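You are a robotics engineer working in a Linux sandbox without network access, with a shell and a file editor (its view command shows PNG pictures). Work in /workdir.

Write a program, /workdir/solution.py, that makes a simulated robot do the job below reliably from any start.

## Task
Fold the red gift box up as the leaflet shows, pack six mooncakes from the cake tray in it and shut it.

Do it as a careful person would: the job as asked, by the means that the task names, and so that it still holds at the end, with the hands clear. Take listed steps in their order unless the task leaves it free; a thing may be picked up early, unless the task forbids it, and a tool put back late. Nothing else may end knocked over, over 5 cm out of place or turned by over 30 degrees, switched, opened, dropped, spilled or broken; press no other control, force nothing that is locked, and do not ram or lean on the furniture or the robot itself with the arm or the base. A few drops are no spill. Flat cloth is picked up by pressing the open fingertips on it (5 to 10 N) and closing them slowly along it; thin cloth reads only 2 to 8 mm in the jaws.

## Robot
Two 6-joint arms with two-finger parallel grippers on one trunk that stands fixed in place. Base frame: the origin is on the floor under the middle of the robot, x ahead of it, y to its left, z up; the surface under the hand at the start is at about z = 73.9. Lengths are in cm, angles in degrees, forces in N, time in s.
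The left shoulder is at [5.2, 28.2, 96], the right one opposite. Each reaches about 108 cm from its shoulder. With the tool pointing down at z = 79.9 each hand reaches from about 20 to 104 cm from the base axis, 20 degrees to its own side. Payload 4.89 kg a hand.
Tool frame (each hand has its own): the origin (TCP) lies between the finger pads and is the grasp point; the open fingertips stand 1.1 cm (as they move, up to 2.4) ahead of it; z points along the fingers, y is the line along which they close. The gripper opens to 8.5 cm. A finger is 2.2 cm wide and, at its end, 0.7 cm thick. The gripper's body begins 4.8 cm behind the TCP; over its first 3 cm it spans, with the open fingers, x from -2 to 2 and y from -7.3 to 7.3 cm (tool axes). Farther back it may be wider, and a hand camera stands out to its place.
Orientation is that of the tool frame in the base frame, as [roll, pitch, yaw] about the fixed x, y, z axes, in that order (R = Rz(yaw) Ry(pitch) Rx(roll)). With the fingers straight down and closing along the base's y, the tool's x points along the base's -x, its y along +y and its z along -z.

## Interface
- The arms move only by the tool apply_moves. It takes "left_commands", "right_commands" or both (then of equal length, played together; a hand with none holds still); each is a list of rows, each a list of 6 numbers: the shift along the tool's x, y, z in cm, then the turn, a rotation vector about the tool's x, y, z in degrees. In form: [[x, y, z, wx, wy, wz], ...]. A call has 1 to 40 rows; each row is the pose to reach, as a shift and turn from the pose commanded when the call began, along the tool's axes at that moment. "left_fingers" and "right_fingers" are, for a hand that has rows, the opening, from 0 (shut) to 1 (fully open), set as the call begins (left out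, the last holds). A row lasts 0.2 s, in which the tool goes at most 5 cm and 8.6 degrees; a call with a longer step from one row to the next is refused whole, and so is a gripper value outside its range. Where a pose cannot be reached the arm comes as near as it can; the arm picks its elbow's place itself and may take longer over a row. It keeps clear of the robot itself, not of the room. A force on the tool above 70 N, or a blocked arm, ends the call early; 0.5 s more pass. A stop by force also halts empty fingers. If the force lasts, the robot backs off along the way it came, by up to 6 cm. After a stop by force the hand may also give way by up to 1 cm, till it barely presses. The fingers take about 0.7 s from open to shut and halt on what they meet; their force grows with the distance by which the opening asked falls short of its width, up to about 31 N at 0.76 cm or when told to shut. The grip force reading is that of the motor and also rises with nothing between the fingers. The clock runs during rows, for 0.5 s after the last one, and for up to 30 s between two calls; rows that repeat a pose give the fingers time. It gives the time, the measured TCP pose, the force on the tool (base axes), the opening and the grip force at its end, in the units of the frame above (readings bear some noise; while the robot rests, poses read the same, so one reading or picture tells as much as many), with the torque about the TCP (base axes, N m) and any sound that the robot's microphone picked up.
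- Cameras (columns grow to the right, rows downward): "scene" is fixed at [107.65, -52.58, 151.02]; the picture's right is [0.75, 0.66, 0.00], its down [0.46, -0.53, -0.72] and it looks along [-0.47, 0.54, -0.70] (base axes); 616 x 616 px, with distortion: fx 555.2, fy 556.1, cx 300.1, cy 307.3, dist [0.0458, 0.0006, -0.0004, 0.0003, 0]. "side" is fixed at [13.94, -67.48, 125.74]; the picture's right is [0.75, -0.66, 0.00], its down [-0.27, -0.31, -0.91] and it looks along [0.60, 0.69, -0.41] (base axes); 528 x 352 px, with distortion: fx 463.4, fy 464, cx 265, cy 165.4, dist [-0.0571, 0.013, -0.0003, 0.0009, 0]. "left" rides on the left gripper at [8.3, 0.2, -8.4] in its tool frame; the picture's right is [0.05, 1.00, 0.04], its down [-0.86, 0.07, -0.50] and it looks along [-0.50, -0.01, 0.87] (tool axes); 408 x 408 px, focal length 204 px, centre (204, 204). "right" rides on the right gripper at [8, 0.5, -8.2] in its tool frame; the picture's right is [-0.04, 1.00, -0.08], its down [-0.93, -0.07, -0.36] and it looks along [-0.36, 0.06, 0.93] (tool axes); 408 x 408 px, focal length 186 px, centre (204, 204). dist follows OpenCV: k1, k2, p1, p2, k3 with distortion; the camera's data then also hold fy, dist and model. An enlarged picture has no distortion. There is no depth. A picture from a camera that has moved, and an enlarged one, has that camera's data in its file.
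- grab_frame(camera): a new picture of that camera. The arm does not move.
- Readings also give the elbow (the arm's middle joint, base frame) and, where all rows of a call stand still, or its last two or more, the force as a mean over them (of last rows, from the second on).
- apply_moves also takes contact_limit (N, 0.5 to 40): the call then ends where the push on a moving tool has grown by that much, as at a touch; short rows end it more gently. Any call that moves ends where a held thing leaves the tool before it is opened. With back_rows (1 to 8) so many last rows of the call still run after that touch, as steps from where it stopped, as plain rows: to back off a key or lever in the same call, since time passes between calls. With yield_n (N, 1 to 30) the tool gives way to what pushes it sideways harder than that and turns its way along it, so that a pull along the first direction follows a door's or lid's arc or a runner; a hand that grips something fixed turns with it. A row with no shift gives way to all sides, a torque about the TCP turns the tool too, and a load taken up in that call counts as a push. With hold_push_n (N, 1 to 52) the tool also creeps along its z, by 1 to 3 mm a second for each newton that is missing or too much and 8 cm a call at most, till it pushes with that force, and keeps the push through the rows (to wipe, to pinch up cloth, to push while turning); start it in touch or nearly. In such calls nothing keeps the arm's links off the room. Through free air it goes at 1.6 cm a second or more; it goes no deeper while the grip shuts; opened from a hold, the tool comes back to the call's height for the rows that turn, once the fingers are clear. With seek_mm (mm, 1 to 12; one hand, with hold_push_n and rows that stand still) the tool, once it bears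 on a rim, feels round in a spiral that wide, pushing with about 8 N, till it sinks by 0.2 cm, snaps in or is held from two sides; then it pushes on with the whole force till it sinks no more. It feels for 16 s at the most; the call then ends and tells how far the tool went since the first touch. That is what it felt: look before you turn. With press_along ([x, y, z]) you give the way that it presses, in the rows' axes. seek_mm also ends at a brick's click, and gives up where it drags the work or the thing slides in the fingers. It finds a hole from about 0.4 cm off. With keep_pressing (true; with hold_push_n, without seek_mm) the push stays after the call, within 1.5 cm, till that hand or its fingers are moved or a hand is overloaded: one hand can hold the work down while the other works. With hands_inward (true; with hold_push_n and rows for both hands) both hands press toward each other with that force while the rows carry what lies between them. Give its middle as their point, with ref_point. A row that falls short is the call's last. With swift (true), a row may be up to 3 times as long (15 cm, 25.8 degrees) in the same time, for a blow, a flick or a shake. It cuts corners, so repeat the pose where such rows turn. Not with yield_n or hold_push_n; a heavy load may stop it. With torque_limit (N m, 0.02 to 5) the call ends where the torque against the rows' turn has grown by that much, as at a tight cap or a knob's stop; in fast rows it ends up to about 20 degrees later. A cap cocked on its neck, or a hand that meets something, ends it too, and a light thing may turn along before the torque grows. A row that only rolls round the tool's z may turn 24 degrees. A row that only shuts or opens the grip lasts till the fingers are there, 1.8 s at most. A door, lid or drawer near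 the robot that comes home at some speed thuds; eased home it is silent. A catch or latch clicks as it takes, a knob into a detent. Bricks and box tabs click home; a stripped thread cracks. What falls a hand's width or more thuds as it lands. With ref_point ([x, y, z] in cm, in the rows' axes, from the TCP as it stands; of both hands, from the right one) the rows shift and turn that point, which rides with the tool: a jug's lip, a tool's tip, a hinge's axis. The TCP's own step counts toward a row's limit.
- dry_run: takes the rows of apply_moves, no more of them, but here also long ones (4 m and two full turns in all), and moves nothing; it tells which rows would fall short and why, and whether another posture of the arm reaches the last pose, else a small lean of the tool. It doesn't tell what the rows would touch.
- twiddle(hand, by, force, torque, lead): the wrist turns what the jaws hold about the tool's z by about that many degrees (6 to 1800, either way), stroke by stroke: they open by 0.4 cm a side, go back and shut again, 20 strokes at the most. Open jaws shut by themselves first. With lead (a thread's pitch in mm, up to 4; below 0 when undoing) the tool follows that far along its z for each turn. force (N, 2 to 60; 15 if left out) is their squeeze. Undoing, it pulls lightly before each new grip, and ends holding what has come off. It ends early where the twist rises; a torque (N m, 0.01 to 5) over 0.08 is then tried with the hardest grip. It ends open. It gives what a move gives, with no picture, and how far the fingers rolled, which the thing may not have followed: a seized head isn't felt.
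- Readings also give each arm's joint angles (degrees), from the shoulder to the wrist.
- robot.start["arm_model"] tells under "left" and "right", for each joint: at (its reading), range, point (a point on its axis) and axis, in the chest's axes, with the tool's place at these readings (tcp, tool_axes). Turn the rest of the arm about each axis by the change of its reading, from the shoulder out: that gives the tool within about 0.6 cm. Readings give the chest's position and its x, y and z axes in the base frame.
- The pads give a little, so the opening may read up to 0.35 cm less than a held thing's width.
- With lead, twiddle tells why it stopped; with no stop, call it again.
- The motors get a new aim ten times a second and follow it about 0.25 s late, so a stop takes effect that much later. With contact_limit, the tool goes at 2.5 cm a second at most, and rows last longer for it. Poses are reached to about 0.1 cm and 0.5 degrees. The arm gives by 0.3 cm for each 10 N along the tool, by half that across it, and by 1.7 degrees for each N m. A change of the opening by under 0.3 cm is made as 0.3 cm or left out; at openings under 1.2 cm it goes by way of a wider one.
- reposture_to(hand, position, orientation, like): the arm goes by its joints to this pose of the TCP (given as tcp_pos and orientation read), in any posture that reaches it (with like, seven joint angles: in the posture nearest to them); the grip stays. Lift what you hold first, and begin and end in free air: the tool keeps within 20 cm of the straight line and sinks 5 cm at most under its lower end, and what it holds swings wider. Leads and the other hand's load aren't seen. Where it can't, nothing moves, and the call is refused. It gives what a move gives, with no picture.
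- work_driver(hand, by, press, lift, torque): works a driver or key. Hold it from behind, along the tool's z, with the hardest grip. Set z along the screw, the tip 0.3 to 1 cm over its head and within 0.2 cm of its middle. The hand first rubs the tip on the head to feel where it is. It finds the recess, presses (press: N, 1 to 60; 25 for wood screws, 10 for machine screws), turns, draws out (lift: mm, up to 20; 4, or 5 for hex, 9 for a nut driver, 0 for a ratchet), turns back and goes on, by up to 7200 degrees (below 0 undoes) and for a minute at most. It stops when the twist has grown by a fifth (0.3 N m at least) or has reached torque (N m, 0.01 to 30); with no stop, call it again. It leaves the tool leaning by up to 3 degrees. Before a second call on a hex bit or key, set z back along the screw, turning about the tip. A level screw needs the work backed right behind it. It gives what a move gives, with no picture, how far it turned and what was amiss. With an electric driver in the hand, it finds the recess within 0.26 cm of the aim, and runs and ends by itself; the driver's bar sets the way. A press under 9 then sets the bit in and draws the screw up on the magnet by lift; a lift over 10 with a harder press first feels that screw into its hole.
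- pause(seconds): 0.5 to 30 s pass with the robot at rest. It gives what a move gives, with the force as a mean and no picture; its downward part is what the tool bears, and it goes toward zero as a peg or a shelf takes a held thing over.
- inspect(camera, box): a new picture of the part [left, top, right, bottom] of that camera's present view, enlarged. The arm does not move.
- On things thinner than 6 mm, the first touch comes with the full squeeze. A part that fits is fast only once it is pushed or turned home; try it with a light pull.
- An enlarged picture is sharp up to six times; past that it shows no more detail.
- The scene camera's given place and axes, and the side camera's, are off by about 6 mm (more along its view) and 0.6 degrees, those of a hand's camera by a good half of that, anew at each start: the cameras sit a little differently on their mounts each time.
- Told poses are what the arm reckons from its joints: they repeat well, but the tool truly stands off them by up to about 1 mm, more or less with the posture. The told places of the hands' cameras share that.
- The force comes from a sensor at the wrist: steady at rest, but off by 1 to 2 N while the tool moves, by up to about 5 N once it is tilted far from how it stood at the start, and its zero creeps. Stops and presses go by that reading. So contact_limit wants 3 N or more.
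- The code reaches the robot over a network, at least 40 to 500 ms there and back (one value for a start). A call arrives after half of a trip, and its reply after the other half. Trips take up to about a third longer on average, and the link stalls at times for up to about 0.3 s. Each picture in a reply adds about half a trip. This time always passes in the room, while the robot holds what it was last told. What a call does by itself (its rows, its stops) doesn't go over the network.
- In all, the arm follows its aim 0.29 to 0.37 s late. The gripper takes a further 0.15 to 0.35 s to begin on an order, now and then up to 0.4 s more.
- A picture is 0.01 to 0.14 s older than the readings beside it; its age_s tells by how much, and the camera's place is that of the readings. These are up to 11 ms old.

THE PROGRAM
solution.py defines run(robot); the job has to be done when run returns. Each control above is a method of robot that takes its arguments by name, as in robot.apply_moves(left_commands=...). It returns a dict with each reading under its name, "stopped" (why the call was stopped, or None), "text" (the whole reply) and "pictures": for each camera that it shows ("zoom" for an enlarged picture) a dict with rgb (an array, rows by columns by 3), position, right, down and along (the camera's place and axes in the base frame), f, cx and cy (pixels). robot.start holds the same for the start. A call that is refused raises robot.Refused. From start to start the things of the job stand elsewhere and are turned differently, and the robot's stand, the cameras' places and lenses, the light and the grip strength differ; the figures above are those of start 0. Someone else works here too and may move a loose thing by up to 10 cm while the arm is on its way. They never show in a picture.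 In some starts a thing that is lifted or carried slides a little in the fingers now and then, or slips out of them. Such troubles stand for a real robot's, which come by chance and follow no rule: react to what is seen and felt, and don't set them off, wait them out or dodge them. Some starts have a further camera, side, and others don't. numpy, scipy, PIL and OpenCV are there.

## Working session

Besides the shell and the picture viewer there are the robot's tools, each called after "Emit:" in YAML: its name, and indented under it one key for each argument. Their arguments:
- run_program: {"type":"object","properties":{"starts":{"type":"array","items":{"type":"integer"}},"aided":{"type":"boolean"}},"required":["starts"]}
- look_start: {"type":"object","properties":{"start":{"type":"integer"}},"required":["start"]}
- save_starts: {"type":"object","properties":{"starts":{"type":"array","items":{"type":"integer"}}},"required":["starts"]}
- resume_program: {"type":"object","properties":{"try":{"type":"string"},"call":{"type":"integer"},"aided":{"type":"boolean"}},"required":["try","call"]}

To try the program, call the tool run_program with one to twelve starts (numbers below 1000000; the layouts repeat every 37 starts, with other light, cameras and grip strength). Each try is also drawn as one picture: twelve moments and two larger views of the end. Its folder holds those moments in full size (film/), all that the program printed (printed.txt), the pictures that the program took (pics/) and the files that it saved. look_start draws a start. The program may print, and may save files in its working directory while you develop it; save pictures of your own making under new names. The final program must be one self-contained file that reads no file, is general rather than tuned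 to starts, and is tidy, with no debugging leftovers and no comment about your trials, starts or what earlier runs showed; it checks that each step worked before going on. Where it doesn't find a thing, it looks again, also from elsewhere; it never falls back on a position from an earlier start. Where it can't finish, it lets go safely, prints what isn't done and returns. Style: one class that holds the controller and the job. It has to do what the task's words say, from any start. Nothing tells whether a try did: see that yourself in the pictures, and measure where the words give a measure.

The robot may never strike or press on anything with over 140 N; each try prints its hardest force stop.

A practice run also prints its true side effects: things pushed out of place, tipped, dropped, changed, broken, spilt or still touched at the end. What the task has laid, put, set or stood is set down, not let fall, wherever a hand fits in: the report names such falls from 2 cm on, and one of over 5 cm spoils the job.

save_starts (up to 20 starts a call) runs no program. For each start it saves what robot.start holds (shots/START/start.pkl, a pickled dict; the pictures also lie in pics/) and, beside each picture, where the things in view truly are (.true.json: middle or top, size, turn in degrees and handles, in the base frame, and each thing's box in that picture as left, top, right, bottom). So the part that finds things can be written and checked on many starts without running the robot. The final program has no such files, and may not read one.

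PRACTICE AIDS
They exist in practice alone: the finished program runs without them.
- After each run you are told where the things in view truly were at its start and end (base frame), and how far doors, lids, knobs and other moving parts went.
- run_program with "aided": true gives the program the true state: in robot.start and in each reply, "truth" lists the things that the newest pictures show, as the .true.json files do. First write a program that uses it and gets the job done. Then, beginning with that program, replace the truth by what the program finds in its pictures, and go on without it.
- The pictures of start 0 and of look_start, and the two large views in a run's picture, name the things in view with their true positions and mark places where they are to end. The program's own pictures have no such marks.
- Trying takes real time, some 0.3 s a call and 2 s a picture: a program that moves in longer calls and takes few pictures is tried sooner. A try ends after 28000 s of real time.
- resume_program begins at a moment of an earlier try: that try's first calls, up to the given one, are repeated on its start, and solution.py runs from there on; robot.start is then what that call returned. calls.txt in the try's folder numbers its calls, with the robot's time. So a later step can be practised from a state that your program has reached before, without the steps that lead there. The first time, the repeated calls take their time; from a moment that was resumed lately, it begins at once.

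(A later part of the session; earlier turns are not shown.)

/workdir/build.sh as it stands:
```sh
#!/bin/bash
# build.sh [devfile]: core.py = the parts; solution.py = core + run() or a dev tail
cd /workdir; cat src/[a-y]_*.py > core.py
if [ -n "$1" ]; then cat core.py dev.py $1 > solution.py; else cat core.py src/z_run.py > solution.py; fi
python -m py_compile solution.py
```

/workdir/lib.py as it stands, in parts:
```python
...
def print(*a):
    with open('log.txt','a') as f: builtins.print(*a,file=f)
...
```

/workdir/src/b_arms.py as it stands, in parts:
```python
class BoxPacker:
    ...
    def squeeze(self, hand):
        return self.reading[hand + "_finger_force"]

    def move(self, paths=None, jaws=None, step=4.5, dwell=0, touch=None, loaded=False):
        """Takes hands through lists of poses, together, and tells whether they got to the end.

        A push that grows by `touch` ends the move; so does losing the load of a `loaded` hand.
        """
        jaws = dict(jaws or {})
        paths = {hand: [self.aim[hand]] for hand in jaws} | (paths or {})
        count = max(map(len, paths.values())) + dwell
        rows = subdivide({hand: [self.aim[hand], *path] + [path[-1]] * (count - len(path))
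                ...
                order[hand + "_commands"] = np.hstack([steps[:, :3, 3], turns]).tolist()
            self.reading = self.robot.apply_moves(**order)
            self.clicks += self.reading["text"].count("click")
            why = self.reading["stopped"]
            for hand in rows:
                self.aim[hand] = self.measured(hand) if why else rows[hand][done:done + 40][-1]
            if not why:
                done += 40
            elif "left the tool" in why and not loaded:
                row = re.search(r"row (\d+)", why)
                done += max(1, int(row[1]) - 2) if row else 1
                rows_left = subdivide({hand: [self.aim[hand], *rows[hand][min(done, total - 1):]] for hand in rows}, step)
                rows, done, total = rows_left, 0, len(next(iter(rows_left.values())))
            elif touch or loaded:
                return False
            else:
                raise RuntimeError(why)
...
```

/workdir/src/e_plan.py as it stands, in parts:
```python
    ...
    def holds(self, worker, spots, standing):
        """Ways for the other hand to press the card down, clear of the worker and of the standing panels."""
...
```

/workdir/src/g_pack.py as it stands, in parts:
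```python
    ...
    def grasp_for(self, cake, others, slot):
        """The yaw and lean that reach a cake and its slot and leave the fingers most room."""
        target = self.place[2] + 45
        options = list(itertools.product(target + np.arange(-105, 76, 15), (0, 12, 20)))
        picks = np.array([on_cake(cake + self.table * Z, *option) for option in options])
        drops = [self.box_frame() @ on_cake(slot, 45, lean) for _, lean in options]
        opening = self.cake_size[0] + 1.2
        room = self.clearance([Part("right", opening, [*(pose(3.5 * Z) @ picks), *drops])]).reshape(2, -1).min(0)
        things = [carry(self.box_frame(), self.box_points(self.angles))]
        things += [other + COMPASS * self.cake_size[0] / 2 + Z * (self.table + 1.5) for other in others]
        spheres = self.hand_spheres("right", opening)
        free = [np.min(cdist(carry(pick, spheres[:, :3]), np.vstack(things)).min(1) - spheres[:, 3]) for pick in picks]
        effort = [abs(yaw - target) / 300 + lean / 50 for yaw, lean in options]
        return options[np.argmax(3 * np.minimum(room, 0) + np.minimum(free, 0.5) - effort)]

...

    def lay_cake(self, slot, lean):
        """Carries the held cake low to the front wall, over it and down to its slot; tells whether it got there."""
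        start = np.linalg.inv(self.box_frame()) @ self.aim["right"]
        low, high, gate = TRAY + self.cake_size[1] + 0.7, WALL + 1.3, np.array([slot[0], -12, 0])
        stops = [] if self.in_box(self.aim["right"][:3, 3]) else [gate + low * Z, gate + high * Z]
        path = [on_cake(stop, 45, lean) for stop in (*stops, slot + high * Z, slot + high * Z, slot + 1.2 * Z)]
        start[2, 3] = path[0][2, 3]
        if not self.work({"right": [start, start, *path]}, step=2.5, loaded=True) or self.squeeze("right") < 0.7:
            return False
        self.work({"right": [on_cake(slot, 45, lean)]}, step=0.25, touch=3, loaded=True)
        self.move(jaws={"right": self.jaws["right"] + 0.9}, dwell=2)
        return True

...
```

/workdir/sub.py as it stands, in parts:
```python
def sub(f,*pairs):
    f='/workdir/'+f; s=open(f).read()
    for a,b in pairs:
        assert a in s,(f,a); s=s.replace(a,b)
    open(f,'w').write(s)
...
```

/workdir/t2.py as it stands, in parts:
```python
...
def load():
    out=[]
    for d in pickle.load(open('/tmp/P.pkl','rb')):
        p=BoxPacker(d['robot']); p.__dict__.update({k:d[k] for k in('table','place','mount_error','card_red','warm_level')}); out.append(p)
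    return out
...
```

```bash
cd /workdir && cat sub.py && python - <<'E'
import re
p='src/g_pack.py'; s=open(p).read()
old=s[s.index('        opening = self.cake_size[0]\n        for _ in range(7):'):s.index('    def lay_cake')]
new='''        self.grip_cake()
        return lean

    def grip_cake(self):
        """Narrows the grip till it just holds; jaws asked a millimetre under a cake's width would dent it."""
        for opening in self.cake_size[0] + np.arange(0.27, -0.4, -0.03):
            self.move(jaws={"right": opening}, dwell=2)
            if self.squeeze("right") > 1.15:
                return
            self.move(jaws={"right": opening + 0.4}, dwell=1)  # the jaws make no small step but by way of a larger one
        raise RuntimeError("the jaws found no cake")

'''
s=s.replace(old,new)
s=s.replace('''step=2.5, loaded=True) or self.squeeze("right") < 0.7:''','''step=2.5, loaded=True) or not self.holds("right"):''')
open(p,'w').write(s)
p='src/b_arms.py'; s=open(p).read()
s=s.replace('''    def move(self, paths''','''    def holds(self, hand):
        return self.squeeze(hand) > 0.45

    def move(self, paths''')
s=s.replace('''elif "left the tool" in why and not loaded:''','''elif "left the tool" in why and (not loaded or all(map(self.holds, rows))):''')
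open(p,'w').write(s)
E
cat src/e_plan.py src/f_fold.py
```

```text
def sub(f,*pairs):
    f='/workdir/'+f; s=open(f).read()
    for a,b in pairs:
        assert a in s,(f,a); s=s.replace(a,b)
    open(f,'w').write(s)
def block(f,a,b,new):
    f='/workdir/'+f; s=open(f).read(); i=s.index(a); j=s.index(b,i+1) if b else len(s)
    open(f,'w').write(s[:i]+new+s[j:])

    def survey(self):
        """Finds the box, the table's height, the errors of the cameras' mounts and what stands about."""
        for _ in range(3):
            views = list(self.overviews.values())
            self.place = self.search_box(views)
            self.learn_colours(views, self.place)
            self.place = self.fit_box(views, self.place, calibrate=True)[0]
            self.feel_table()
            views = self.look_round(13)
            self.overviews = {view["camera"]: view for view in views}
            self.learn_colours(views, self.place)
            place, _, errors, counts = self.fit_box(views, self.place, calibrate=True)
            if len(counts) == len(views) and np.all(counts[:, 0] >= 0.65 * counts[:, 1]):
                self.place, self.mount_error = place, errors
                return self.chart_table(views)
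        raise RuntimeError("the flat box is not to be found")

    def look_round(self, lowest):
        """Views of the table from three poses of each hand and from afar."""
        views = []
        for yaw, height in ((0, lowest), (55, 26), (-55, 26)):
            self.travel({hand: self.lookout(hand, self.beside_box(hand), yaw, height) for hand in HANDS})
            views += [self.snap(hand) for hand in HANDS]
        return [*views, self.snap("scene")]

    def feel_table(self):
        """Takes the table's height from a touch on the box's floor."""
        above = self.box_frame() @ fingertip(2.5 * Z, attitude(-self.place[2]))
        hand = max(HANDS, key=lambda hand: self.posture(hand, above, 0)[2][0])
        self.travel({hand: above, OTHER[hand]: self.lookout(OTHER[hand], self.beside_box(OTHER[hand], 12, 30))}, dict.fromkeys(HANDS, 0))
        if self.move({hand: [pose(-5 * Z) @ above]}, step=0.25, touch=4):
            raise RuntimeError("there is no table under the box")
        self.move({hand: [pose(-0.3 * Z) @ self.aim[hand]]}, dwell=2)
        self.table = carry(self.measured(hand), finger_length(0) * Z)[2] - CARD
        self.withdraw()

    # ---------------------------------------------------------------- choosing how and where to work

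    def holds(self, worker, spots, standing):
        """Ways for the other hand to press the card down, clear of the worker and of the standing panels."""
        hand = OTHER[worker.hand]
        own, others = self.hand_spheres(hand, 0), self.hand_spheres(worker.hand, worker.opening)
        walls = self.box_points(standing)
        walls = np.insert(walls[walls[:, 2] > 1], 3, 0, 1)
        things = np.vstack([walls, *(np.c_[carry(tcp, others[:, :3]), others[:, 3]] for tcp in worker.poses)])
        for back, aside in ((0, 15), (0, 35), (15, 30), (0, 45), (25, 30), (15, 45), (34, 34), (25, 45), (42, 15)):
            options = [pressing(spot, -OUTWARD[hand] * yaw, (-back, OUTWARD[hand] * aside))
                       for yaw in sorted(range(-105, 136, 15), key=abs) for spot in spots]
            rooms = [min(np.min(cdist(centres, things[:, :3]) - things[:, 3] - own[:, 3:]),
                         np.min((centres[:, 2] - own[:, 3])[own[:, 3] > 1]) - 0.7, 1.2)
                     for centres in (carry(tcp, own[:, :3]) for tcp in options)]
            if max(rooms) > 0.4:
                yield worker, Part(hand, 0, [options[np.argmax(rooms)]])

    def list_ways(self, name):
        """The ways to do a step, the most favoured first, each as the working and the helping hand's part."""
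        _, hinge, way, _ = PANELS[name]
        stage = next(index for index, stage in enumerate(STAGES) if name in stage)
        standing = dict.fromkeys(PANELS, 0) | {crease: angle for past in STAGES[:stage + 1] for crease, angle in past.items()}
        standing |= dict.fromkeys(("front wall", "wall top"), standing["inner wall"])
        if name == "lid":
            return [(Part("left", 0, [under_lid(15, 23), under_lid(60), on_lid(0), on_lid(50), on_lid(62), on_lid(77)]),
                     Part("right", 0, [poking("right", -9, 3.8)] * 4 + [tucking(62, 90), tucking(77, 0)]))]
        if name == "back wall":
            worker = Part("left", 5, [on_flap(0) @ pose(-4 * Z), on_flap(30), on_flap(60), on_flap(95)])
            return [(worker, Part("right", 3, [on_front(lean)])) for lean in (-13, -22)]
        if name == "inner wall":
            sagging, upright = on_side(1, 3, 20)
            points = (-19, 5.5, 35), (-7.2, 8.5, 35), (-4.7, 0.6, 0)
            return [(Part("right", 4.2, [*(rolling(y, z, lean, tilt, -2.1) for y, z, tilt in points), clamping()]),
                     Part("left", 3.4, [sagging, upright, upright, on_ridge(WALL)])) for lean in (0, -15)]
        if name.endswith("ear"):
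            hand = "left" if way[1] > 0 else "right"
            return [(Part(hand, 0, [at_ear(name, *point, way[1] * lean) for point in ((-5.6, 2.6), (0.5, -2.6))]),
                     Part(OTHER[hand], 3.4, on_side(np.sign(hinge[0]), -3 * way[1], -way[1] * away)))
                    for lean, away in ((10, 22), (30, 15), (0, 38))]
        if name == "front wall":
            poses, spots = [hooking(name, FRONT + 0.6, 0), hooking(name, 0, 9)], [(0, 2), (0, 5), (0, 12)]
        else:
            depth = WALL if name.endswith("side") else BRIM
            poses = [hooking(name, depth + 0.6, 0), overbending(name, depth, 90), overbending(name, depth, 170)]
            spots = [(hinge - way * back)[:2] for back in ((9.2, 11.5, 7) if name == "flap" else (13.3, 15.6, 11.5, 10))]
        hands = HANDS[::-1] if name == "front wall" else HANDS
        return [hold for hand in hands for hold in self.holds(Part(hand, 0, poses), spots, standing)]

    def rate(self, ways, places):
        """For each place of the box, the index of the best of the ways and the room that it leaves, up to 2 cm."""
        frames = self.box_frame(places)
        choice, best = np.zeros(len(places), int), np.full(len(places), -9.0)
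        for index, parts in enumerate(ways):
            open_ = np.flatnonzero(best < 0.7)
            if len(open_) == 0:
                break
            room = np.minimum(2, self.clearance(parts, frames[open_]).min(1))
            for part in parts:
                tip = carry(part.poses[0], finger_length(0) * Z)
                inland = self.inland(frames[open_] @ np.append(tip, 1))
                if tip[2] < 1:  # a pressing tip needs the table under it; a hooking one must not meet the table's edge
                    room = np.minimum(room, inland - 1.5 if tip[2] > 0.1 else np.abs(inland + 1.7) - 1.7)
            better = room > best[open_] + 0.1
            choice[open_[better]], best[open_[better]] = index, room[better]
        return choice, best

    def rate_step(self, name, places):
        if name not in self.ways:
            self.ways[name] = self.list_ways(name)
        choice, room = self.rate(self.ways[name], places)
        for slot in self.slots[:3] if name == "lid" else ():
            ways = [[Part("right", 5, [on_cake(slot, 45, lean)])] for lean in (0, 12)]
            room = np.minimum(room, self.rate(ways, places)[1])
        return choice, room

    def under_tray(self):
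        """Whether the tray touches the card or rests on it."""
        rim = carry(self.box_frame(), self.box_points(self.angles))
        return np.any((self.elbow_room(rim) < 0.4) & (np.linalg.norm(rim[:, :2] - self.tray, axis=1) < 17))

    def handles(self):
        """The ways for one hand to take the box along: by a wall if one stands, else by pressing on the floor."""
        sides = [sx for end, sx in (("near", -1), ("far", 1)) if self.angles[end + " side"] > 70]
        hands = ["left"] if self.under_tray() else HANDS
        if sides:
            return [[Part(hand, 2.8, on_side(sx, 0.1 * OUTWARD[hand], lean * OUTWARD[hand], 3.2))]
                    for lean in (0, 25, 40) for sx in sides for hand in hands]
        return [[Part(hand, 0, [pressing((0, y), 0, (-back, aside * OUTWARD[hand]))])]
                for y, back, aside in ((2, 0, 0), (2, 20, 0), (8, 20, 20)) for hand in hands]

    def better_place(self, stages):
        """A place within one slide from which most of the coming steps can be done, and the way to slide there."""
        handles = self.handles()
        turns = np.arange(-90, 61, 10) if handles[0][0].opening else [0]
        places = self.place + np.array(list(itertools.product(np.arange(-21, 22, 1.5), np.arange(-30, 31, 3), turns)))
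        places = places[(self.inland(places) > 8) & (np.abs(places[:, 2]) < 65)]
        rim = self.box_points(self.angles)[::3]
        leeway = np.minimum(self.elbow_room(carry(self.box_frame(), rim)) - 0.4, 1)
        for share in (1, 0.5, 0.25, 0.75):
            frames = self.box_frame(self.place + share * (places - self.place))
            points = np.vstack([PANELS["floor"][3], rim]) @ frames[:, :3, :3].transpose(0, 2, 1) + frames[:, None, :3, 3]
            clear = np.all(self.elbow_room(points[:, 4:]) > (1 if share == 1 else leeway), 1)
            places = places[clear & np.all(self.inland(points[:, :4]) > (0.5 if share == 1 else -3), 1)]
        usable = [way for way in handles if self.rate([way], [self.place])[1][0] > 0]
        choice, room = self.rate(usable, places)
        merit = np.where(room > 0, -np.linalg.norm((places - self.place) * [1, 1, 0.3], axis=1) / 25, -np.inf)
        alive = np.flatnonzero(room > 0)
        for stage in stages:
            if len(alive):
                rooms = np.array([self.rate_step(name, places[alive])[1] for name in stage])
                merit[alive] += np.sum((rooms > 0.3) * (5 + np.minimum(rooms, 0.8)), 0)
                alive = alive[rooms.min(0) > 0.3]
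        if not np.any(merit > 0):
            return None
        return places[merit.argmax()], usable[choice[merit.argmax()]][0]

    def choose(self, stages):
        """The next step and the way to do it; the box is slid first if none can be done where it lies."""
        for slides in itertools.count():
            ratings = {name: self.rate_step(name, [self.place]) for name in stages[0]}
            name = max(ratings, key=lambda name: min(ratings[name][1][0], 0))
            (index,), (room,) = ratings[name]
            safe = np.min(self.inland(carry(self.box_frame(), PANELS["floor"][3]))) > -1.5 and not self.under_tray()
            move = self.better_place(stages) if slides < (6 if room < 0 else 0 if safe else 3) else None
            if move:
                self.slide(*move)
            elif room > -1:
                return name, self.ways[name][index]
            else:
                raise RuntimeError("there is no room to work on the " + name)

    # ---------------------------------------------------------------- folding

    def take_up(self, parts):
        """Brings the hands over their first poses, sees that the box is still there and lowers them."""
        planned = self.place
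        above = {part.hand: self.lifted(self.box_frame() @ part.poses[0]) for part in parts}
        self.travel(above, {part.hand: part.opening for part in parts})
        self.look()
        if np.linalg.norm((self.place - planned) * [1, 1, 0.3]) > 1.2:
            raise RuntimeError("the box has been moved")
        if any(gap(self.aim[hand], above[hand])[0] > 1 for hand in above):
            self.travel(above)
        lowest = {hand: [pose(Z * (poses[0][2, 3] < 3)) @ poses[0]] for hand, _, poses in parts}
        if not self.work(lowest, touch=10, dwell=2):
            raise RuntimeError("a hand met something on its way down")

    def hold(self, part):
        """Shuts open jaws on the wall between them, or presses shut ones on the card; gives the hand's pose."""
        tcp = part.poses[:2][-1] if part.opening else pose(-1.1 * Z) @ part.poses[0]
        unloaded = self.force(part.hand)
        self.work({part.hand: [tcp]}, {part.hand: 0}, step=0.5, dwell=3)
        if part.opening and self.width(part.hand) < 0.02:
            raise RuntimeError("the jaws found no wall to hold")
        if not part.opening and (self.force(part.hand) - unloaded)[2] < 6:
            raise RuntimeError("the holding hand feels no table")
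        return tcp

    def tray_stop(self, handle):
        """The right hand's part in pinning the tray down, in the widest gap between its cakes."""
        self.find_cakes()
        cakes, self.cakes = np.array(self.cakes) + self.table * Z, []
        spots = self.level_grid(self.tray, 4, 0.25, TRAY).reshape(-1, 3)
        spots = spots[np.sort(cdist(spots, cakes))[:, :4].max(1) < 6.2]
        if len(cakes) < 4 or len(spots) == 0:
            raise RuntimeError("the tray has no place for a finger")
        spot = spots[cdist(spots, cakes).min(1).argmax()]
        tops = np.vstack([cake + COMPASS * self.cake_size[0] / 2 + self.cake_size[1] * Z for cake in cakes])
        stops = [Part("right", 0, [np.linalg.inv(self.box_frame()) @ fingertip(spot + 0.25 * Z, attitude(yaw, (-lean, 0)))])
                 for lean in (0, 12) for yaw in range(-45, 91, 15)]
        return max(stops, key=lambda stop: min(self.clearance([stop], self.box_frame(), tops, charted=False)[0],
                                               self.clearance([handle, stop], self.box_frame(), charted=False).min()))

    def slide(self, place, handle):
        """Slides the box along the table toward a place; a tray that would go along is pinned down lightly."""
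        stops = [self.tray_stop(handle)] if self.under_tray() else []
        self.take_up([handle, *stops])
        for stop in stops:
            if self.work({stop.hand: [pose(-1 * Z) @ stop.poses[0]]}, step=0.15, touch=3):
                raise RuntimeError("the finger found no tray")
            self.move({stop.hand: [pose(-0.16 * Z) @ self.aim[stop.hand]]})
        hand, opening, _ = handle
        tcp = self.hold(handle)
        shift = place - self.place
        if opening:
            tcp = pose(0.15 * Z) @ tcp
        else:
            tcp = pose(-1.1 * len(stops) * Z) @ tcp
            shift[:2] *= 1.25 if stops else 1.15  # pressed card lags behind the fingers
        self.work({hand: [tcp]}, step=0.4)
        count = int(np.linalg.norm(shift * [1, 1, 0.3])) + 2
        self.move({hand: list(self.box_frame(np.linspace(self.place, self.place + shift, count)) @ tcp)}, dwell=1)
        self.place = place
        self.move(jaws={hand: opening}, dwell=2)
        self.withdraw()
        self.look()
        if stops:
            self.chart_table(self.look_round(26))

    def hook_edge(self, name, hand, depth):
        """Pushes a panel's cut edge toward its crease, so that it clings to the fingers, and lifts it."""
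        if self.angles[name] > 10:
            arc = np.linspace(min(self.angles[name], 60), 60, 6)
            path = [(depth + 0.6, depth * sin(arc[0]) - 0.7)] + [(depth * cos(angle) - 0.3, depth * sin(angle) - 0.7) for angle in arc]
            self.work({hand: [hooking(name, *point) for point in path]}, step=1)
            return
        unloaded = self.force(hand)
        self.work({hand: [hooking(name, depth + 0.6, -0.2)]}, step=0.3, dwell=2)
        ground = carry(self.measured(hand), finger_length(0) * Z)[2] - self.table
        push, wanted = (0.4, 7) if depth > WALL else (0.55, 9)

        def stroke(points, **options):
            self.work({hand: [hooking(name, out, ground + up) for out, up in points]}, **options)

        stroke([(depth + 0.3, -0.1), (depth - push, -0.1), (depth - push, 0.35)], step=0.2, dwell=2)
        felt = (self.force(hand) - unloaded) @ self.box_frame()[:3, :3] @ PANELS[name][2]
        push += np.clip((wanted - felt) / 20, -0.25, 0.25)
        stroke([(depth + 0.2, 0.2), (depth + 0.2, -0.15), (depth - push, -0.1)], step=0.2)
        arc = np.arange(0, 61, 5)
        radii = depth - np.interp(arc, [20, 60], [push, 0.25])
        stroke(zip(radii * cos(arc), radii * sin(arc) - 0.05))

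    def fold_up(self, name, worker, holder):
        """Raises a side, a wing or the flap and bends it far over, so that it springs back to upright."""
        depth, over = {"side": (WALL, 166), "wing": (BRIM, 176), "flap": (BRIM, 160)}[name.split()[-1]]
        self.hold(holder)
        self.hook_edge(name, worker.hand, depth)
        self.work({worker.hand: [overbending(name, depth, angle) for angle in np.linspace(90, over, 6)]}, step=1, dwell=1)
        back = [overbending(name, depth, angle) for angle in np.linspace(over, 90, 4)]
        self.work({worker.hand: [*back, hooking(name, 2, 3.5)]}, step=1.5)
        splayed = {ear: -28 for ear, panel in PANELS.items() if panel[0] == name}
        self.angles |= splayed
        self.bent |= set(splayed)

    def fold_ear(self, name, worker, holder):
        """Sweeps an ear in while its side is held, and pinches it flat, so that it springs back to square."""
        hand, opening, lean = worker.hand, 4.5, attitude_of(worker.poses[0])[2]

        def arc(angles):
            return [at_ear(name, 3.2 * sin(angle) - opening / 2 - 0.4, 3.2 * cos(angle), lean) for angle in angles]

        self.hold(holder)
        self.work({hand: arc([0])}, step=1.5)
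        self.work({hand: [*arc(range(0, 121, 20)), at_ear(name, 0.3, -2.6, lean)]}, {hand: opening}, step=1.2)
        self.move(jaws={hand: 0.8}, dwell=3)
        self.move(jaws={hand: opening}, dwell=2)
        self.work({hand: arc((120, 90, 60, 40))})
        self.move(jaws={holder.hand: holder.opening}, dwell=2)

    def raise_front(self, name, worker, holder):
        """Stands the front wall up against the ears and lets it spring back, so that a finger fits under it."""
        self.hold(holder)
        self.hook_edge(name, worker.hand, FRONT)
        path = (2.5, 9.3), (0, 9), (0, 9), (0, 9), (2.5, 9), (6, 7.5), (11, 6)
        self.work({worker.hand: [hooking(name, *point) for point in path]}, step=1.5)

    def roll_front(self, name, worker, holder):
        """Rolls the inner wall over the front ears, clamps it to the front wall and presses its tabs home.

        The leading finger pushes on the inner wall while the other one keeps the front wall up.
        """
        opening, lean = worker.opening, attitude_of(worker.poses[0])[1]
        creases = "front wall", "wall top", "inner wall"
        start = np.minimum([self.angles[crease] for crease in creases], [90, 30, 30])
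        states = [*np.linspace(start, [90, *start[1:]], 5), *np.linspace([90, *start[1:]], [90, 45, 45], 7)[1:]]
        spots = [carry(fold(self.angles | dict(zip(creases, state)))[name], -15.7 * Y) for state in states]
        self.hold(holder)
        self.clicks = 0
        self.work({"right": [rolling(y, z, lean, 35, -opening / 2) for _, y, z in spots]}, step=1)
        self.angles |= dict.fromkeys(creases, 46)
        self.bent |= set(creases)
        for width, tilt, z in ((3.4, 18, 2.7), (2.4, 0, 1.7), (2.4, 0, 0.6), (1.8, 0, 0.6), (1.4, 0, 0.6), (1.1, 0, 0.6)):
            self.work({"right": [rolling(-7.3, z, lean, tilt, width / 2)]}, {"right": width}, step=0.6, dwell=2)
            if self.width("right") > width + 0.6:
                break
        else:
            self.work({"right": [clamping()]}, step=1)
            self.move(jaws={"right": 0, "left": holder.opening}, dwell=3)
            self.work({"left": [pose(6 * Z) @ holder.poses[1]]})
            self.work({"left": [on_ridge(8.5), on_ridge(6.3)]}, {"left": 0}, dwell=2)
            for height, width in ((4.5, 0), (4.5, 0.7), (4.5, 0), (5.2, 0), (3.7, 0), (3.7, 0.7), (3.7, 0)):
                self.work({"left": [on_ridge(height)]}, {"right": width}, step=0.25, dwell=3)
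                if self.clicks > 1:
                    break
            self.work({"left": [on_ridge(8.5)]}, step=1)
        self.move(jaws={"right": 3 if self.clicks else 8.5}, dwell=3)
        self.move({"right": [self.lifted(self.aim["right"], 8.5)]})
        if not self.clicks:
            raise RuntimeError("the inner wall's tabs did not click home")
        self.angles |= dict.fromkeys(LOCKED, 90)

    def crease_back(self, name, worker, holder):
        """Swings lid and back wall up by the flap, so that they stay raised enough for a finger."""
        hand = worker.hand
        self.hold(holder)
        self.work({hand: [on_flap(0)]}, step=2)
        self.hold(Part(hand, worker.opening, [on_flap(0)]))
        self.work({hand: [on_flap(angle) for angle in range(5, 96, 5)]})
        self.work({hand: [on_flap(angle) for angle in range(90, 29, -5)]})
        self.move(jaws={hand: worker.opening, holder.hand: holder.opening}, dwell=3)
        self.work({hand: [on_flap(30) @ pose(-5 * Z)]})
        self.angles["flap"] = 44

    def shut_lid(self, name, worker, helper):
        """Raises the back wall, lowers the lid with its wings inside, tucks the flap in and presses the lid home."""
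        self.work({"right": [poking("right", -7.35, 3.8)]}, step=1)
        lowest = min(18, self.angles["back wall"] - 8)
        self.work({"left": [under_lid(lowest - 3, 23)] + [under_lid(angle) for angle in np.linspace(lowest, 85, 14)]
                   + [on_lid(0, 11.5), on_lid(0)]}, step=2)
        self.work({"left": [on_lid(angle) for angle in range(5, 51, 5)]})
        self.angles |= {"back wall": 90, "flap": 90}
        self.work({"right": [poking("right", -12, 6), poking("right", -12, 12)]})
        self.work({"left": [on_lid(56), on_lid(62)]}, step=1)
        self.work({"right": [tucking(62, flap) for flap in range(90, -1, -10)]}, step=1)
        lids, radii = (67, 72, 77), (3, 2.6, 1.9)
        self.work({"left": [on_lid(lid) for lid in lids], "right": [tucking(lid, -3, radius) for lid, radius in zip(lids, radii)]}, step=0.5)
        self.work({"right": [poking("right", -13, 8)]})
        self.work({"left": [on_lid(84), on_lid(90)]}, step=0.4, dwell=3)
```

```bash
cd /workdir && cat src/c_eyes.py src/z_run.py; cat rep.py full.py; cat mock.py | head -80
```

```text
    # ---------------------------------------------------------------- pictures

    @staticmethod
    def camera_pose(picture):
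        return pose(picture["position"], np.transpose([picture["right"], picture["down"], picture["along"]]))

    def view(self, camera, picture):
        """A picture's redness, its tones (warmth, hue, brightness), its camera and the part of it that the robot leaves open."""
        red, green, blue = cv2.split(cv2.GaussianBlur(np.asarray(picture["rgb"], np.float32) + 4, (0, 0), 0.8))
        view = {"camera": camera, "red": (red - green) / (red + green),
                "tones": [np.log(red / blue), 2 * np.log(red / green), 0.7 * np.log(red + green)],
                "pose": self.camera_pose(picture), "dist": picture.get("dist"),
                "mount": self.measured(camera)[:3, :3] if camera in HANDS else np.eye(3),
                "focal": np.array([picture["f"], picture.get("fy") or picture["f"]]),
                "centre": np.array([picture["cx"], picture["cy"]]) - 0.5, "open": np.ones(red.shape, np.uint8)}
        ring = np.arange(0, 360, 30)[:, None]
        for hand in HANDS:
            centres, radii, _ = self.posture(hand, self.measured(hand), self.width(hand))
            for centre, radius in zip(centres[0], radii + (0.5 if camera == hand else 0.9)):
                ray = centre - view["pose"][:3, 3]
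                if ray @ view["pose"][:3, 2] > radius + 1:
                    a = unit(np.cross(ray, view["pose"][:3, 0]))
                    disc = centre + radius * (cos(ring) * a + sin(ring) * unit(np.cross(ray, a)))
                    shade(view["open"], self.project(view, disc), 0)
        return view

    def project(self, view, points, error=None):
        """Pixels of points in the base frame, with the camera's mounting error taken out."""
        error = self.mount_error[view["camera"]] if error is None else error
        axes = turn(view["mount"] @ error[3:]) @ view["pose"][:3, :3]
        seen = (points - view["pose"][:3, 3] - view["mount"] @ error[:3]) @ axes
        flat = seen[..., :2] / np.maximum(seen[..., 2:], 0.3)
        if view["dist"] is not None:
            k1, k2, p1, p2, k3 = view["dist"]
            x, y = flat[..., :1], flat[..., 1:]
            r2 = np.minimum(x * x + y * y, 1.5)
            skew = np.concatenate([2 * p1 * x * y + p2 * (r2 + 2 * x * x), 2 * p2 * x * y + p1 * (r2 + 2 * y * y)], -1)
            flat = flat * (1 + k1 * r2 + k2 * r2 ** 2 + k3 * r2 ** 3) + skew
        return flat * view["focal"] + view["centre"]

    def snap(self, camera, middle=None, radius=32):
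        """A new view; of a fixed camera, enlarged round a point if one is given."""
        if middle is None or camera in HANDS:
            return self.view(camera, self.robot.grab_frame(camera=camera)["pictures"][camera])
        whole = self.overviews[camera]
        size = np.array(whole["red"].shape[::-1])
        half = min(whole["focal"][0] * radius / np.linalg.norm(middle - whole["pose"][:3, 3]), size.min() / 2)
        centre = np.clip(self.project(whole, middle), half, size - half)
        box = [int(value) for value in (*(centre - half), *(centre + half))]
        return self.view(camera, self.robot.inspect(camera=camera, box=box)["pictures"]["zoom"])

    def level_grid(self, middle, radius, cell, height):
        """A square of points on a level plane; rows go with x and columns with y."""
        steps = np.arange(-radius, radius + cell / 2, cell)
        x, y = np.meshgrid(middle[0] + steps, middle[1] + steps, indexing="ij")
        return np.stack([x, y, np.full_like(x, self.table + height)], -1)

    def lay_out(self, view, image, grid):
        """The values of one of a view's images at a grid's points, and which of those it sees."""
        pixels = self.project(view, grid)
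        return sample(image, pixels, 0), sample(view["open"], pixels, 0) > 0.99

    # ---------------------------------------------------------------- seeing the box

    def box_frame(self, places=None):
        """The box frame in the base frame: where the box lies, or for one or many other places."""
        x, y, yaw = np.transpose(self.place if places is None else places)
        frames = np.tile(pose(self.table * Z), (*np.shape(yaw), 1, 1))
        frames[..., 0, [0, 1, 3]] = np.transpose([cos(yaw), -sin(yaw), x])
        frames[..., 1, [0, 1, 3]] = np.transpose([sin(yaw), cos(yaw), y])
        return frames

    def silhouette(self, view, place, angles):
        mask = np.zeros_like(view["open"])
        box, frames = self.box_frame(place), fold(angles)
        for name, panel in PANELS.items():
            shade(mask, self.project(view, carry(box @ frames[name], panel[3])))
        return mask

    def search_box(self, views):
        """The place on the table where the box's shape stands out most as redder than what lies round it."""
        middle, reach = (np.array([72.0, 10.0, 0.0]), 50) if self.place is None else (self.place, 18)
        yaws = middle[2] + np.arange(-90, 91, 5)
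        wide, narrow = (self.level_grid(middle, radius, 1, 0) for radius in (reach + 40, 40))
        scores = np.zeros((len(yaws), 2 * reach + 1, 2 * reach + 1))
        for view in views:
            red, seen = self.lay_out(view, view["red"], wide)
            votes = [np.float32(np.clip((red - level) / 0.03, -1, 1) * seen) for level in np.arange(0.16, 0.45, 0.04)]
            for score, yaw in zip(scores, yaws):
                mask = self.silhouette(view, [*middle[:2], yaw], self.angles)
                shape = np.float32(sample(mask, self.project(view, narrow), 0))
                ring = ndimage.maximum_filter(shape, 7) - shape
                pattern = shape - ring * shape.sum() / (ring.sum() + 1)
                score += np.max([cv2.matchTemplate(vote, pattern, cv2.TM_CCORR) for vote in votes], 0)
        best, row, column = np.unravel_index(np.argmax(scores), scores.shape)
        return np.array([middle[0] + row - reach, middle[1] + column - reach, yaws[best]])

    def match_outline(self, view, place, angles, reach):
        """Pairs points on the model's outline with the nearest red-to-not-red edges within `reach` cm.

        Gives the points' panels, the points in the flat blank, the edges' pixels and outward
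        normals, the cm that a pixel spans, and the number of outline points that are in sight.
        """
        box, frames = self.box_frame(place), fold(angles)
        owner, flat, points, ways = [], [], [], []
        for index, (name, (rim, along)) in enumerate(RIMS.items()):
            frame = box @ frames[name]
            face = rim + Z * CARD / 2 * np.sign(frame[:3, 2] @ (view["pose"][:3, 3] - carry(frame, rim[0])))
            owner += [index] * len(rim)
            flat.append(face), points.append(carry(frame, face)), ways.append(along @ frame[:3, :3].T)
        owner, flat, points, ways = np.array(owner), np.vstack(flat), np.vstack(points), np.vstack(ways)
        pixels = self.project(view, points)
        normals = unit(self.project(view, points + 0.1 * ways) - pixels) @ np.array([[0, 1], [-1, 0]])
        scale = (points - view["pose"][:3, 3]) @ view["pose"][:3, 2] / view["focal"][0]
        mask = self.silhouette(view, place, angles)
        ahead, behind = (sample(mask, pixels + sign * np.array([2.5, 4, 6])[:, None, None] * normals).mean(0) for sign in (1, -1))
        normals[ahead > behind] *= -1
        keep = (np.minimum(ahead, behind) < 0.05) & (np.maximum(ahead, behind) > 0.6) & (scale * view["focal"][0] > 4)
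        keep &= sample(view["open"], pixels, 0) > 0.99
        owner, flat, pixels, normals, scale = owner[keep], flat[keep], pixels[keep], normals[keep], scale[keep]
        if keep.sum() < 5:
            return owner[:0], flat[:0], pixels[:0], normals[:0], scale[:0], 0
        steps = np.arange(-40, 40.1, 0.5)
        line = pixels[:, None] + steps[:, None] * normals[:, None]
        red = np.where(sample(view["open"], line, 0) > 0.99, sample(view["red"], line), np.nan)
        drop = -ndimage.gaussian_filter1d(red, 2, axis=1, order=1, truncate=3)
        inside, beyond = np.roll(red, 6, 1), np.roll(red, -6, 1)
        table, card = self.card_red[view["camera"]]
        level = (table + card) / 2
        good = (inside > level) & (beyond < level + 0.2 * (card - table)) & (drop > 0.04 * (card - table))
        offset = np.abs(steps) / np.maximum(reach / scale, 2.5)[:, None]
        merit = np.where(good & (offset < 1), drop * (1 - 0.3 * offset ** 2), 0)
        best, rows = np.clip(merit.argmax(1), 1, len(steps) - 2), np.arange(len(merit))
        before, peak, after = (drop[rows, best + k] for k in (-1, 0, 1))
        found = (merit.max(1) > 0) & (2 * peak > before + after)
        shift = steps[best] + 0.25 * np.clip((after - before) / np.where(found, 2 * peak - before - after, 1), -2, 2)
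        edges = pixels + shift[:, None] * normals
        in_sight = found | (sample(view["tones"][0], pixels - 2 * normals) > self.warm_level[view["camera"]])
        return owner[found], flat[found], edges[found], normals[found], scale[found], in_sight.sum()

    def learn_colours(self, views, place):
        """Notes how the card, the table round it and the grey things look to each camera."""
        for camera in {view["camera"] for view in views}:
            card, table, rest = [], [], []
            for view in (view for view in views if view["camera"] == camera):
                mask, colours = self.silhouette(view, place, self.angles), np.dstack([view["red"], view["tones"][0]])
                ring = cv2.dilate(mask, np.ones((49, 49))) - cv2.dilate(mask, np.ones((19, 19)))
                for pixels, region in ((card, cv2.erode(mask, np.ones((9, 9)))), (table, ring), (rest, 1 - mask)):
                    pixels.append(colours[(region & view["open"]) > 0])
            card, table, rest = np.vstack(card), np.vstack(table), np.vstack(rest)[:, 1]
            if min(len(card), len(table)) > 300:
                self.card_red[camera], warmths = zip(np.percentile(table, 65, 0), np.median(card, 0))
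                grey = np.median(np.append(rest[rest < min(warmths) - 0.4], min(warmths) - 0.6))
                self.warm_level[camera] = (min(warmths) + grey) / 2

    def fit_box(self, views, place, calibrate=False):
        """Fits the box's place and bent creases, or else the cameras' mounts, to its outline in the views.

        Gives the place, the angles, the mounting errors and, for each view, how many points of
        the outline agree and how many are in sight.
        """
        views = [view for view in views if view["camera"] in self.card_red]
        creases = sorted(self.bent)
        cameras = sorted({view["camera"] for view in views}) if calibrate else []
        guess = np.concatenate([place, [self.angles[name] for name in creases], np.zeros(6 * len(cameras))])
        doubt = np.concatenate([[2, 2, 6], [8] * len(creases), *([[0.6] * 6] * len(cameras))])

        def unpack(values):
            errors = values[3 + len(creases):].reshape(-1, 6)
            return values[:3], self.angles | dict(zip(creases, values[3:])), self.mount_error | dict(zip(cameras, errors))

        def misfits(values, matches):
            where, angles, errors = unpack(values)
            folded = fold(angles)
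            frames = self.box_frame(where) @ np.array([folded[name] for name in PANELS])
            for view, (owner, flat, edges, normals, scale, _) in zip(views, matches):
                points = np.einsum("nij,nj->ni", frames[owner, :3, :3], flat) + frames[owner, :3, 3]
                yield np.sum((self.project(view, points, errors[view["camera"]]) - edges) * normals, 1) * scale

        def cost(values, matches, tolerance):
            misfit = np.concatenate(list(misfits(values, matches)))
            return np.append(misfit / (1 + (misfit / tolerance) ** 2) ** 0.4, 0.15 * (values - guess) / doubt)

        values, kept = guess, self.mount_error
        for reach in (2.2, 1.2, 0.6, 0.4):
            where, angles, self.mount_error = unpack(values)
            matches = [self.match_outline(view, where, angles, reach) for view in views]
            values = optimize.least_squares(cost, values, args=(matches, reach / 3), x_scale=doubt, max_nfev=8).x
        counts = [(np.sum(np.abs(misfit) < 0.2), match[-1]) for misfit, match in zip(misfits(values, matches), matches)]
        result = *unpack(values), np.array(counts)
        self.mount_error = kept
        return result

    def likely_angle(self, views, crease):
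        """The angle of one crease at which the box's silhouette best covers what is red."""
        choices = np.append(self.angles[crease], np.arange(-48 if crease.endswith("ear") else 0, 97, 8))
        cover = np.append(4.0, np.zeros(len(choices) - 1))
        for view in views:
            table, card = self.card_red[view["camera"]]
            pixel = np.linalg.norm(view["pose"][:3, 3] - self.box_frame()[:3, 3]) / view["focal"][0]
            vote = np.clip(4 * (view["red"] - table) / (card - table) - 2, -1, 1) * view["open"] * pixel ** 2
            vote *= view["tones"][0] > self.warm_level[view["camera"]]
            cover += [np.sum(vote * self.silhouette(view, self.place, self.angles | {crease: angle})) for angle in choices]
        return choices[cover.argmax()]

    def recognise(self, views, place, creases=()):
        """Takes over the box's place and angles if they agree with the views; `creases` may be at any angle."""
        known = self.place, self.angles
        self.place, self.angles, _, counts = self.fit_box(views, place)
        for crease in creases:
            angle = self.likely_angle(views, crease)
            if abs(angle - self.angles[crease]) > 8:
                self.angles[crease] = angle
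                self.place, self.angles, _, counts = self.fit_box(views, self.place)
        agreeing, in_sight = counts.sum(0)
        if agreeing < max(60, 0.62 * in_sight):
            self.place, self.angles = known
            return False
        return True

    def look(self, creases=()):
        """Finds the box anew: where it was, else round about, else with the hands out of the way."""
        for _ in range(2):
            views = [self.snap(camera, carry(self.box_frame(), 5 * Y)) for camera in (*HANDS, "scene")]
            if self.recognise(views, self.place, creases) or self.recognise(views, self.search_box(views), creases):
                return
            self.travel({hand: self.lookout(hand, self.beside_box(hand)) for hand in HANDS})
            creases = [name for name in PANELS if name in self.bent]
        raise RuntimeError("the box is not to be made out")


def run(robot):
    BoxPacker(robot).run()
# rep.py RUNPREFIX : compact story of each try
import sys,glob,re
for d in sorted(glob.glob('runs/'+sys.argv[1]+'*')):
    try: L=open(d+'/log.txt').read().split('\n')
    except FileNotFoundError: print(d,'no log'); continue
    out=[]; last=''
    for l in L:
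        s=l.strip()
        if s.startswith('=='): call=s.split()[3]
        elif re.match(r'(near|far|front|inner|back|flap|lid)',s):
            n=s.split(' [')[0]; out.append(''.join(w[0] for w in n.split())+('g' if 'wing' in n else '')+'@'+call)
        elif s.startswith('slide'): out.append('>')
        elif s.startswith(('TROUBLE','OFF','SLIP','count')): out.append('\n    '+re.sub(' +',' ',s.replace('RuntimeError: ',''))[:110]+' |')
        elif s.startswith('LOOK FAILED'): out.append('LF'+s.split()[2])
        elif 'heard' in s: out.append('('+s.split()[0]+s.split('heard:')[-1].strip()[:14]+')')
        if s.startswith(('look','LOOK')): last=s
    print(d[5:],' '.join(out)); print('   ',re.sub(' +',' ',last)[:230]); print('   ',open(d+'/printed.txt').read().strip()[-200:])
def run(robot):
    Dev(Count(robot)).run()
# kinematic mock: checks the control flow, row limits and routes offline
import os,sys,time; os.makedirs('/tmp/mock',exist_ok=True); sys.path.insert(0,'/workdir')
from core import *
from layouts import *
from t2 import load
class Robot:
    class Refused(Exception): pass
    def __init__(s,st): s.start=st; s.r=dict(st); s.n=0; s.t=0; s.T={h:pose(st[h+'_tcp_pos'],Rotation.from_euler('xyz',st[h+'_orientation'],degrees=True).as_matrix()) for h in HANDS}
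    def apply_moves(s,**k):
        s.n+=1; s.r=dict(s.r); s.r['stopped']=None; s.r['text']='click'
        for h in HANDS:
            if h+'_commands' in k:
                R=np.array(k[h+'_commands']); assert 1<=len(R)<=40; prev=s.T[h]
                for r in R:
                    T=s.T[h]@pose(r[:3],turn(r[3:])); g=gap(prev,T); assert g[0]<5 and g[1]<8.6,g; prev=T
                s.T[h]=T; s.r[h+'_tcp_pos']=T[:3,3]; s.r[h+'_orientation']=Rotation.from_matrix(T[:3,:3]).as_euler('xyz',degrees=True)
                s.r[h+'_wrist_force']=[0,0,15*(carry(T,2.4*Z)[2]<s.table+.2)]
            if h+'_fingers' in k: s.r[h+'_gripper_width']=max(.6,8.5*k[h+'_fingers']); s.r[h+'_finger_force']=4
        s.t+=.2*len(R)+.7
        return s.r
for i,q in enumerate(load()):
    if len(sys.argv)>1 and str(i) not in sys.argv[1:]: continue
    p=q; p.robot=Robot(start(i)); p.robot.table=p.table; t=time.time()
    tc=[np.array([*c['centre'][:2],TRAY]) for c in truth(i)['cakes']]
    def survey():
        for yaw, height in ((0, 13), (55, 26), (-55, 26)): p.travel({hand: p.lookout(hand, p.beside_box(hand), yaw, height) for hand in HANDS},dict.fromkeys(HANDS,0))
        p.chart_table([v for c,v in p.overviews.items() if c!='side' and c in p.warm_level])
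        p.spot_cakes=lambda v,m,r,f=TRAY:[c for c in tc if np.linalg.norm(c[:2]-m[:2])<r]
        p.measure_cakes=lambda v,c,resize=False:c
    p.survey=survey; p.look=lambda *a,**k:None; p.snap=lambda *a,**k:None
    lay=p.lay_cake
    def lay2(slot,lean):
        j=np.argmin([np.linalg.norm(c[:2]-p.aim['right'][:2,3]) for c in tc]); tc[j]=carry(p.box_frame(),slot)-p.table*Z; return lay(slot,lean)
    p.lay_cake=lay2
    def lg():
        import traceback; print(traceback.format_exc()[-900:]); raise SystemExit
    p.let_go=lg
    print(i,end=' ')
    try: p.do_job()
    except SystemExit: pass
    print(p.robot.n,round(p.robot.t),round(time.time()-t),end=' | ')
```

```bash
cd /workdir && python - <<'E'
from sub import *
sub('src/b_arms.py',('def holds(self, hand)','def grips(self, hand)'),('map(self.holds, rows)','map(self.grips, rows)'))
sub('src/g_pack.py',('self.holds("right")','self.grips("right")'))
E
./build.sh full.py && timeout 500 python mock.py 0 17; echo; ls shots | tr '\n' ' '; ls shots/0 shots/0/pics; ls v pics | head -40; python - <<'E'
import json
t=json.load(open('/workdir/shots/0/pics/000_scene.true.json')) if __import__('os').path.exists('/workdir/shots/0/pics/000_scene.true.json') else None
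T=t['things'] if isinstance(t,dict) else t
print([x for x in T if 'leaf' in x['name']])
E
```

```text
0 203 444 2 | 17 203 445 2 | 
0 1 10 11 12 13 14 15 16 17 18 19 2 3 4 5 6 7 8 9 shots/0:
pics
start.pkl

shots/0/pics:
000_left.json
000_left.png
000_left.true.json
000_right.json
000_right.png
000_right.true.json
000_scene.json
000_scene.png
000_scene.true.json
000_side.json
000_side.png
000_side.true.json
pics:

v:
leaf.png
m.png
scenes.png
top.png
[{'name': 'gift box leaflet', 'centre': [95.3, 24.3, 87.2], 'size': [42.0, 19.3, 26.5], 'yaw': -89.0, 'tilt': 0, 'foot_top_z': [73.9, 100.5], 'box': [419, 208, 621, 460]}]
```

```bash
cd /workdir && python - <<'E'
import json,numpy as np
from PIL import Image
ims=[]
for i in range(20):
    import os
    f=f'shots/{i}/pics/000_side.true.json'
    if not os.path.exists(f): continue
    t=json.load(open(f)); T=t['things'] if isinstance(t,dict) else t
    L=[x for x in T if 'leaf' in x['name']]
    if not L: continue
    ims.append(Image.open(f'shots/{i}/pics/000_side.png').crop(L[0]['box']).resize((380,380),Image.LANCZOS))
print(len(ims))
m=Image.new('RGB',(380*4,380*((len(ims)+3)//4)))
for k,a in enumerate(ims): m.paste(a,(380*(k%4),380*(k//4)))
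m.save('v/m.png')
E
```

```text
1
```

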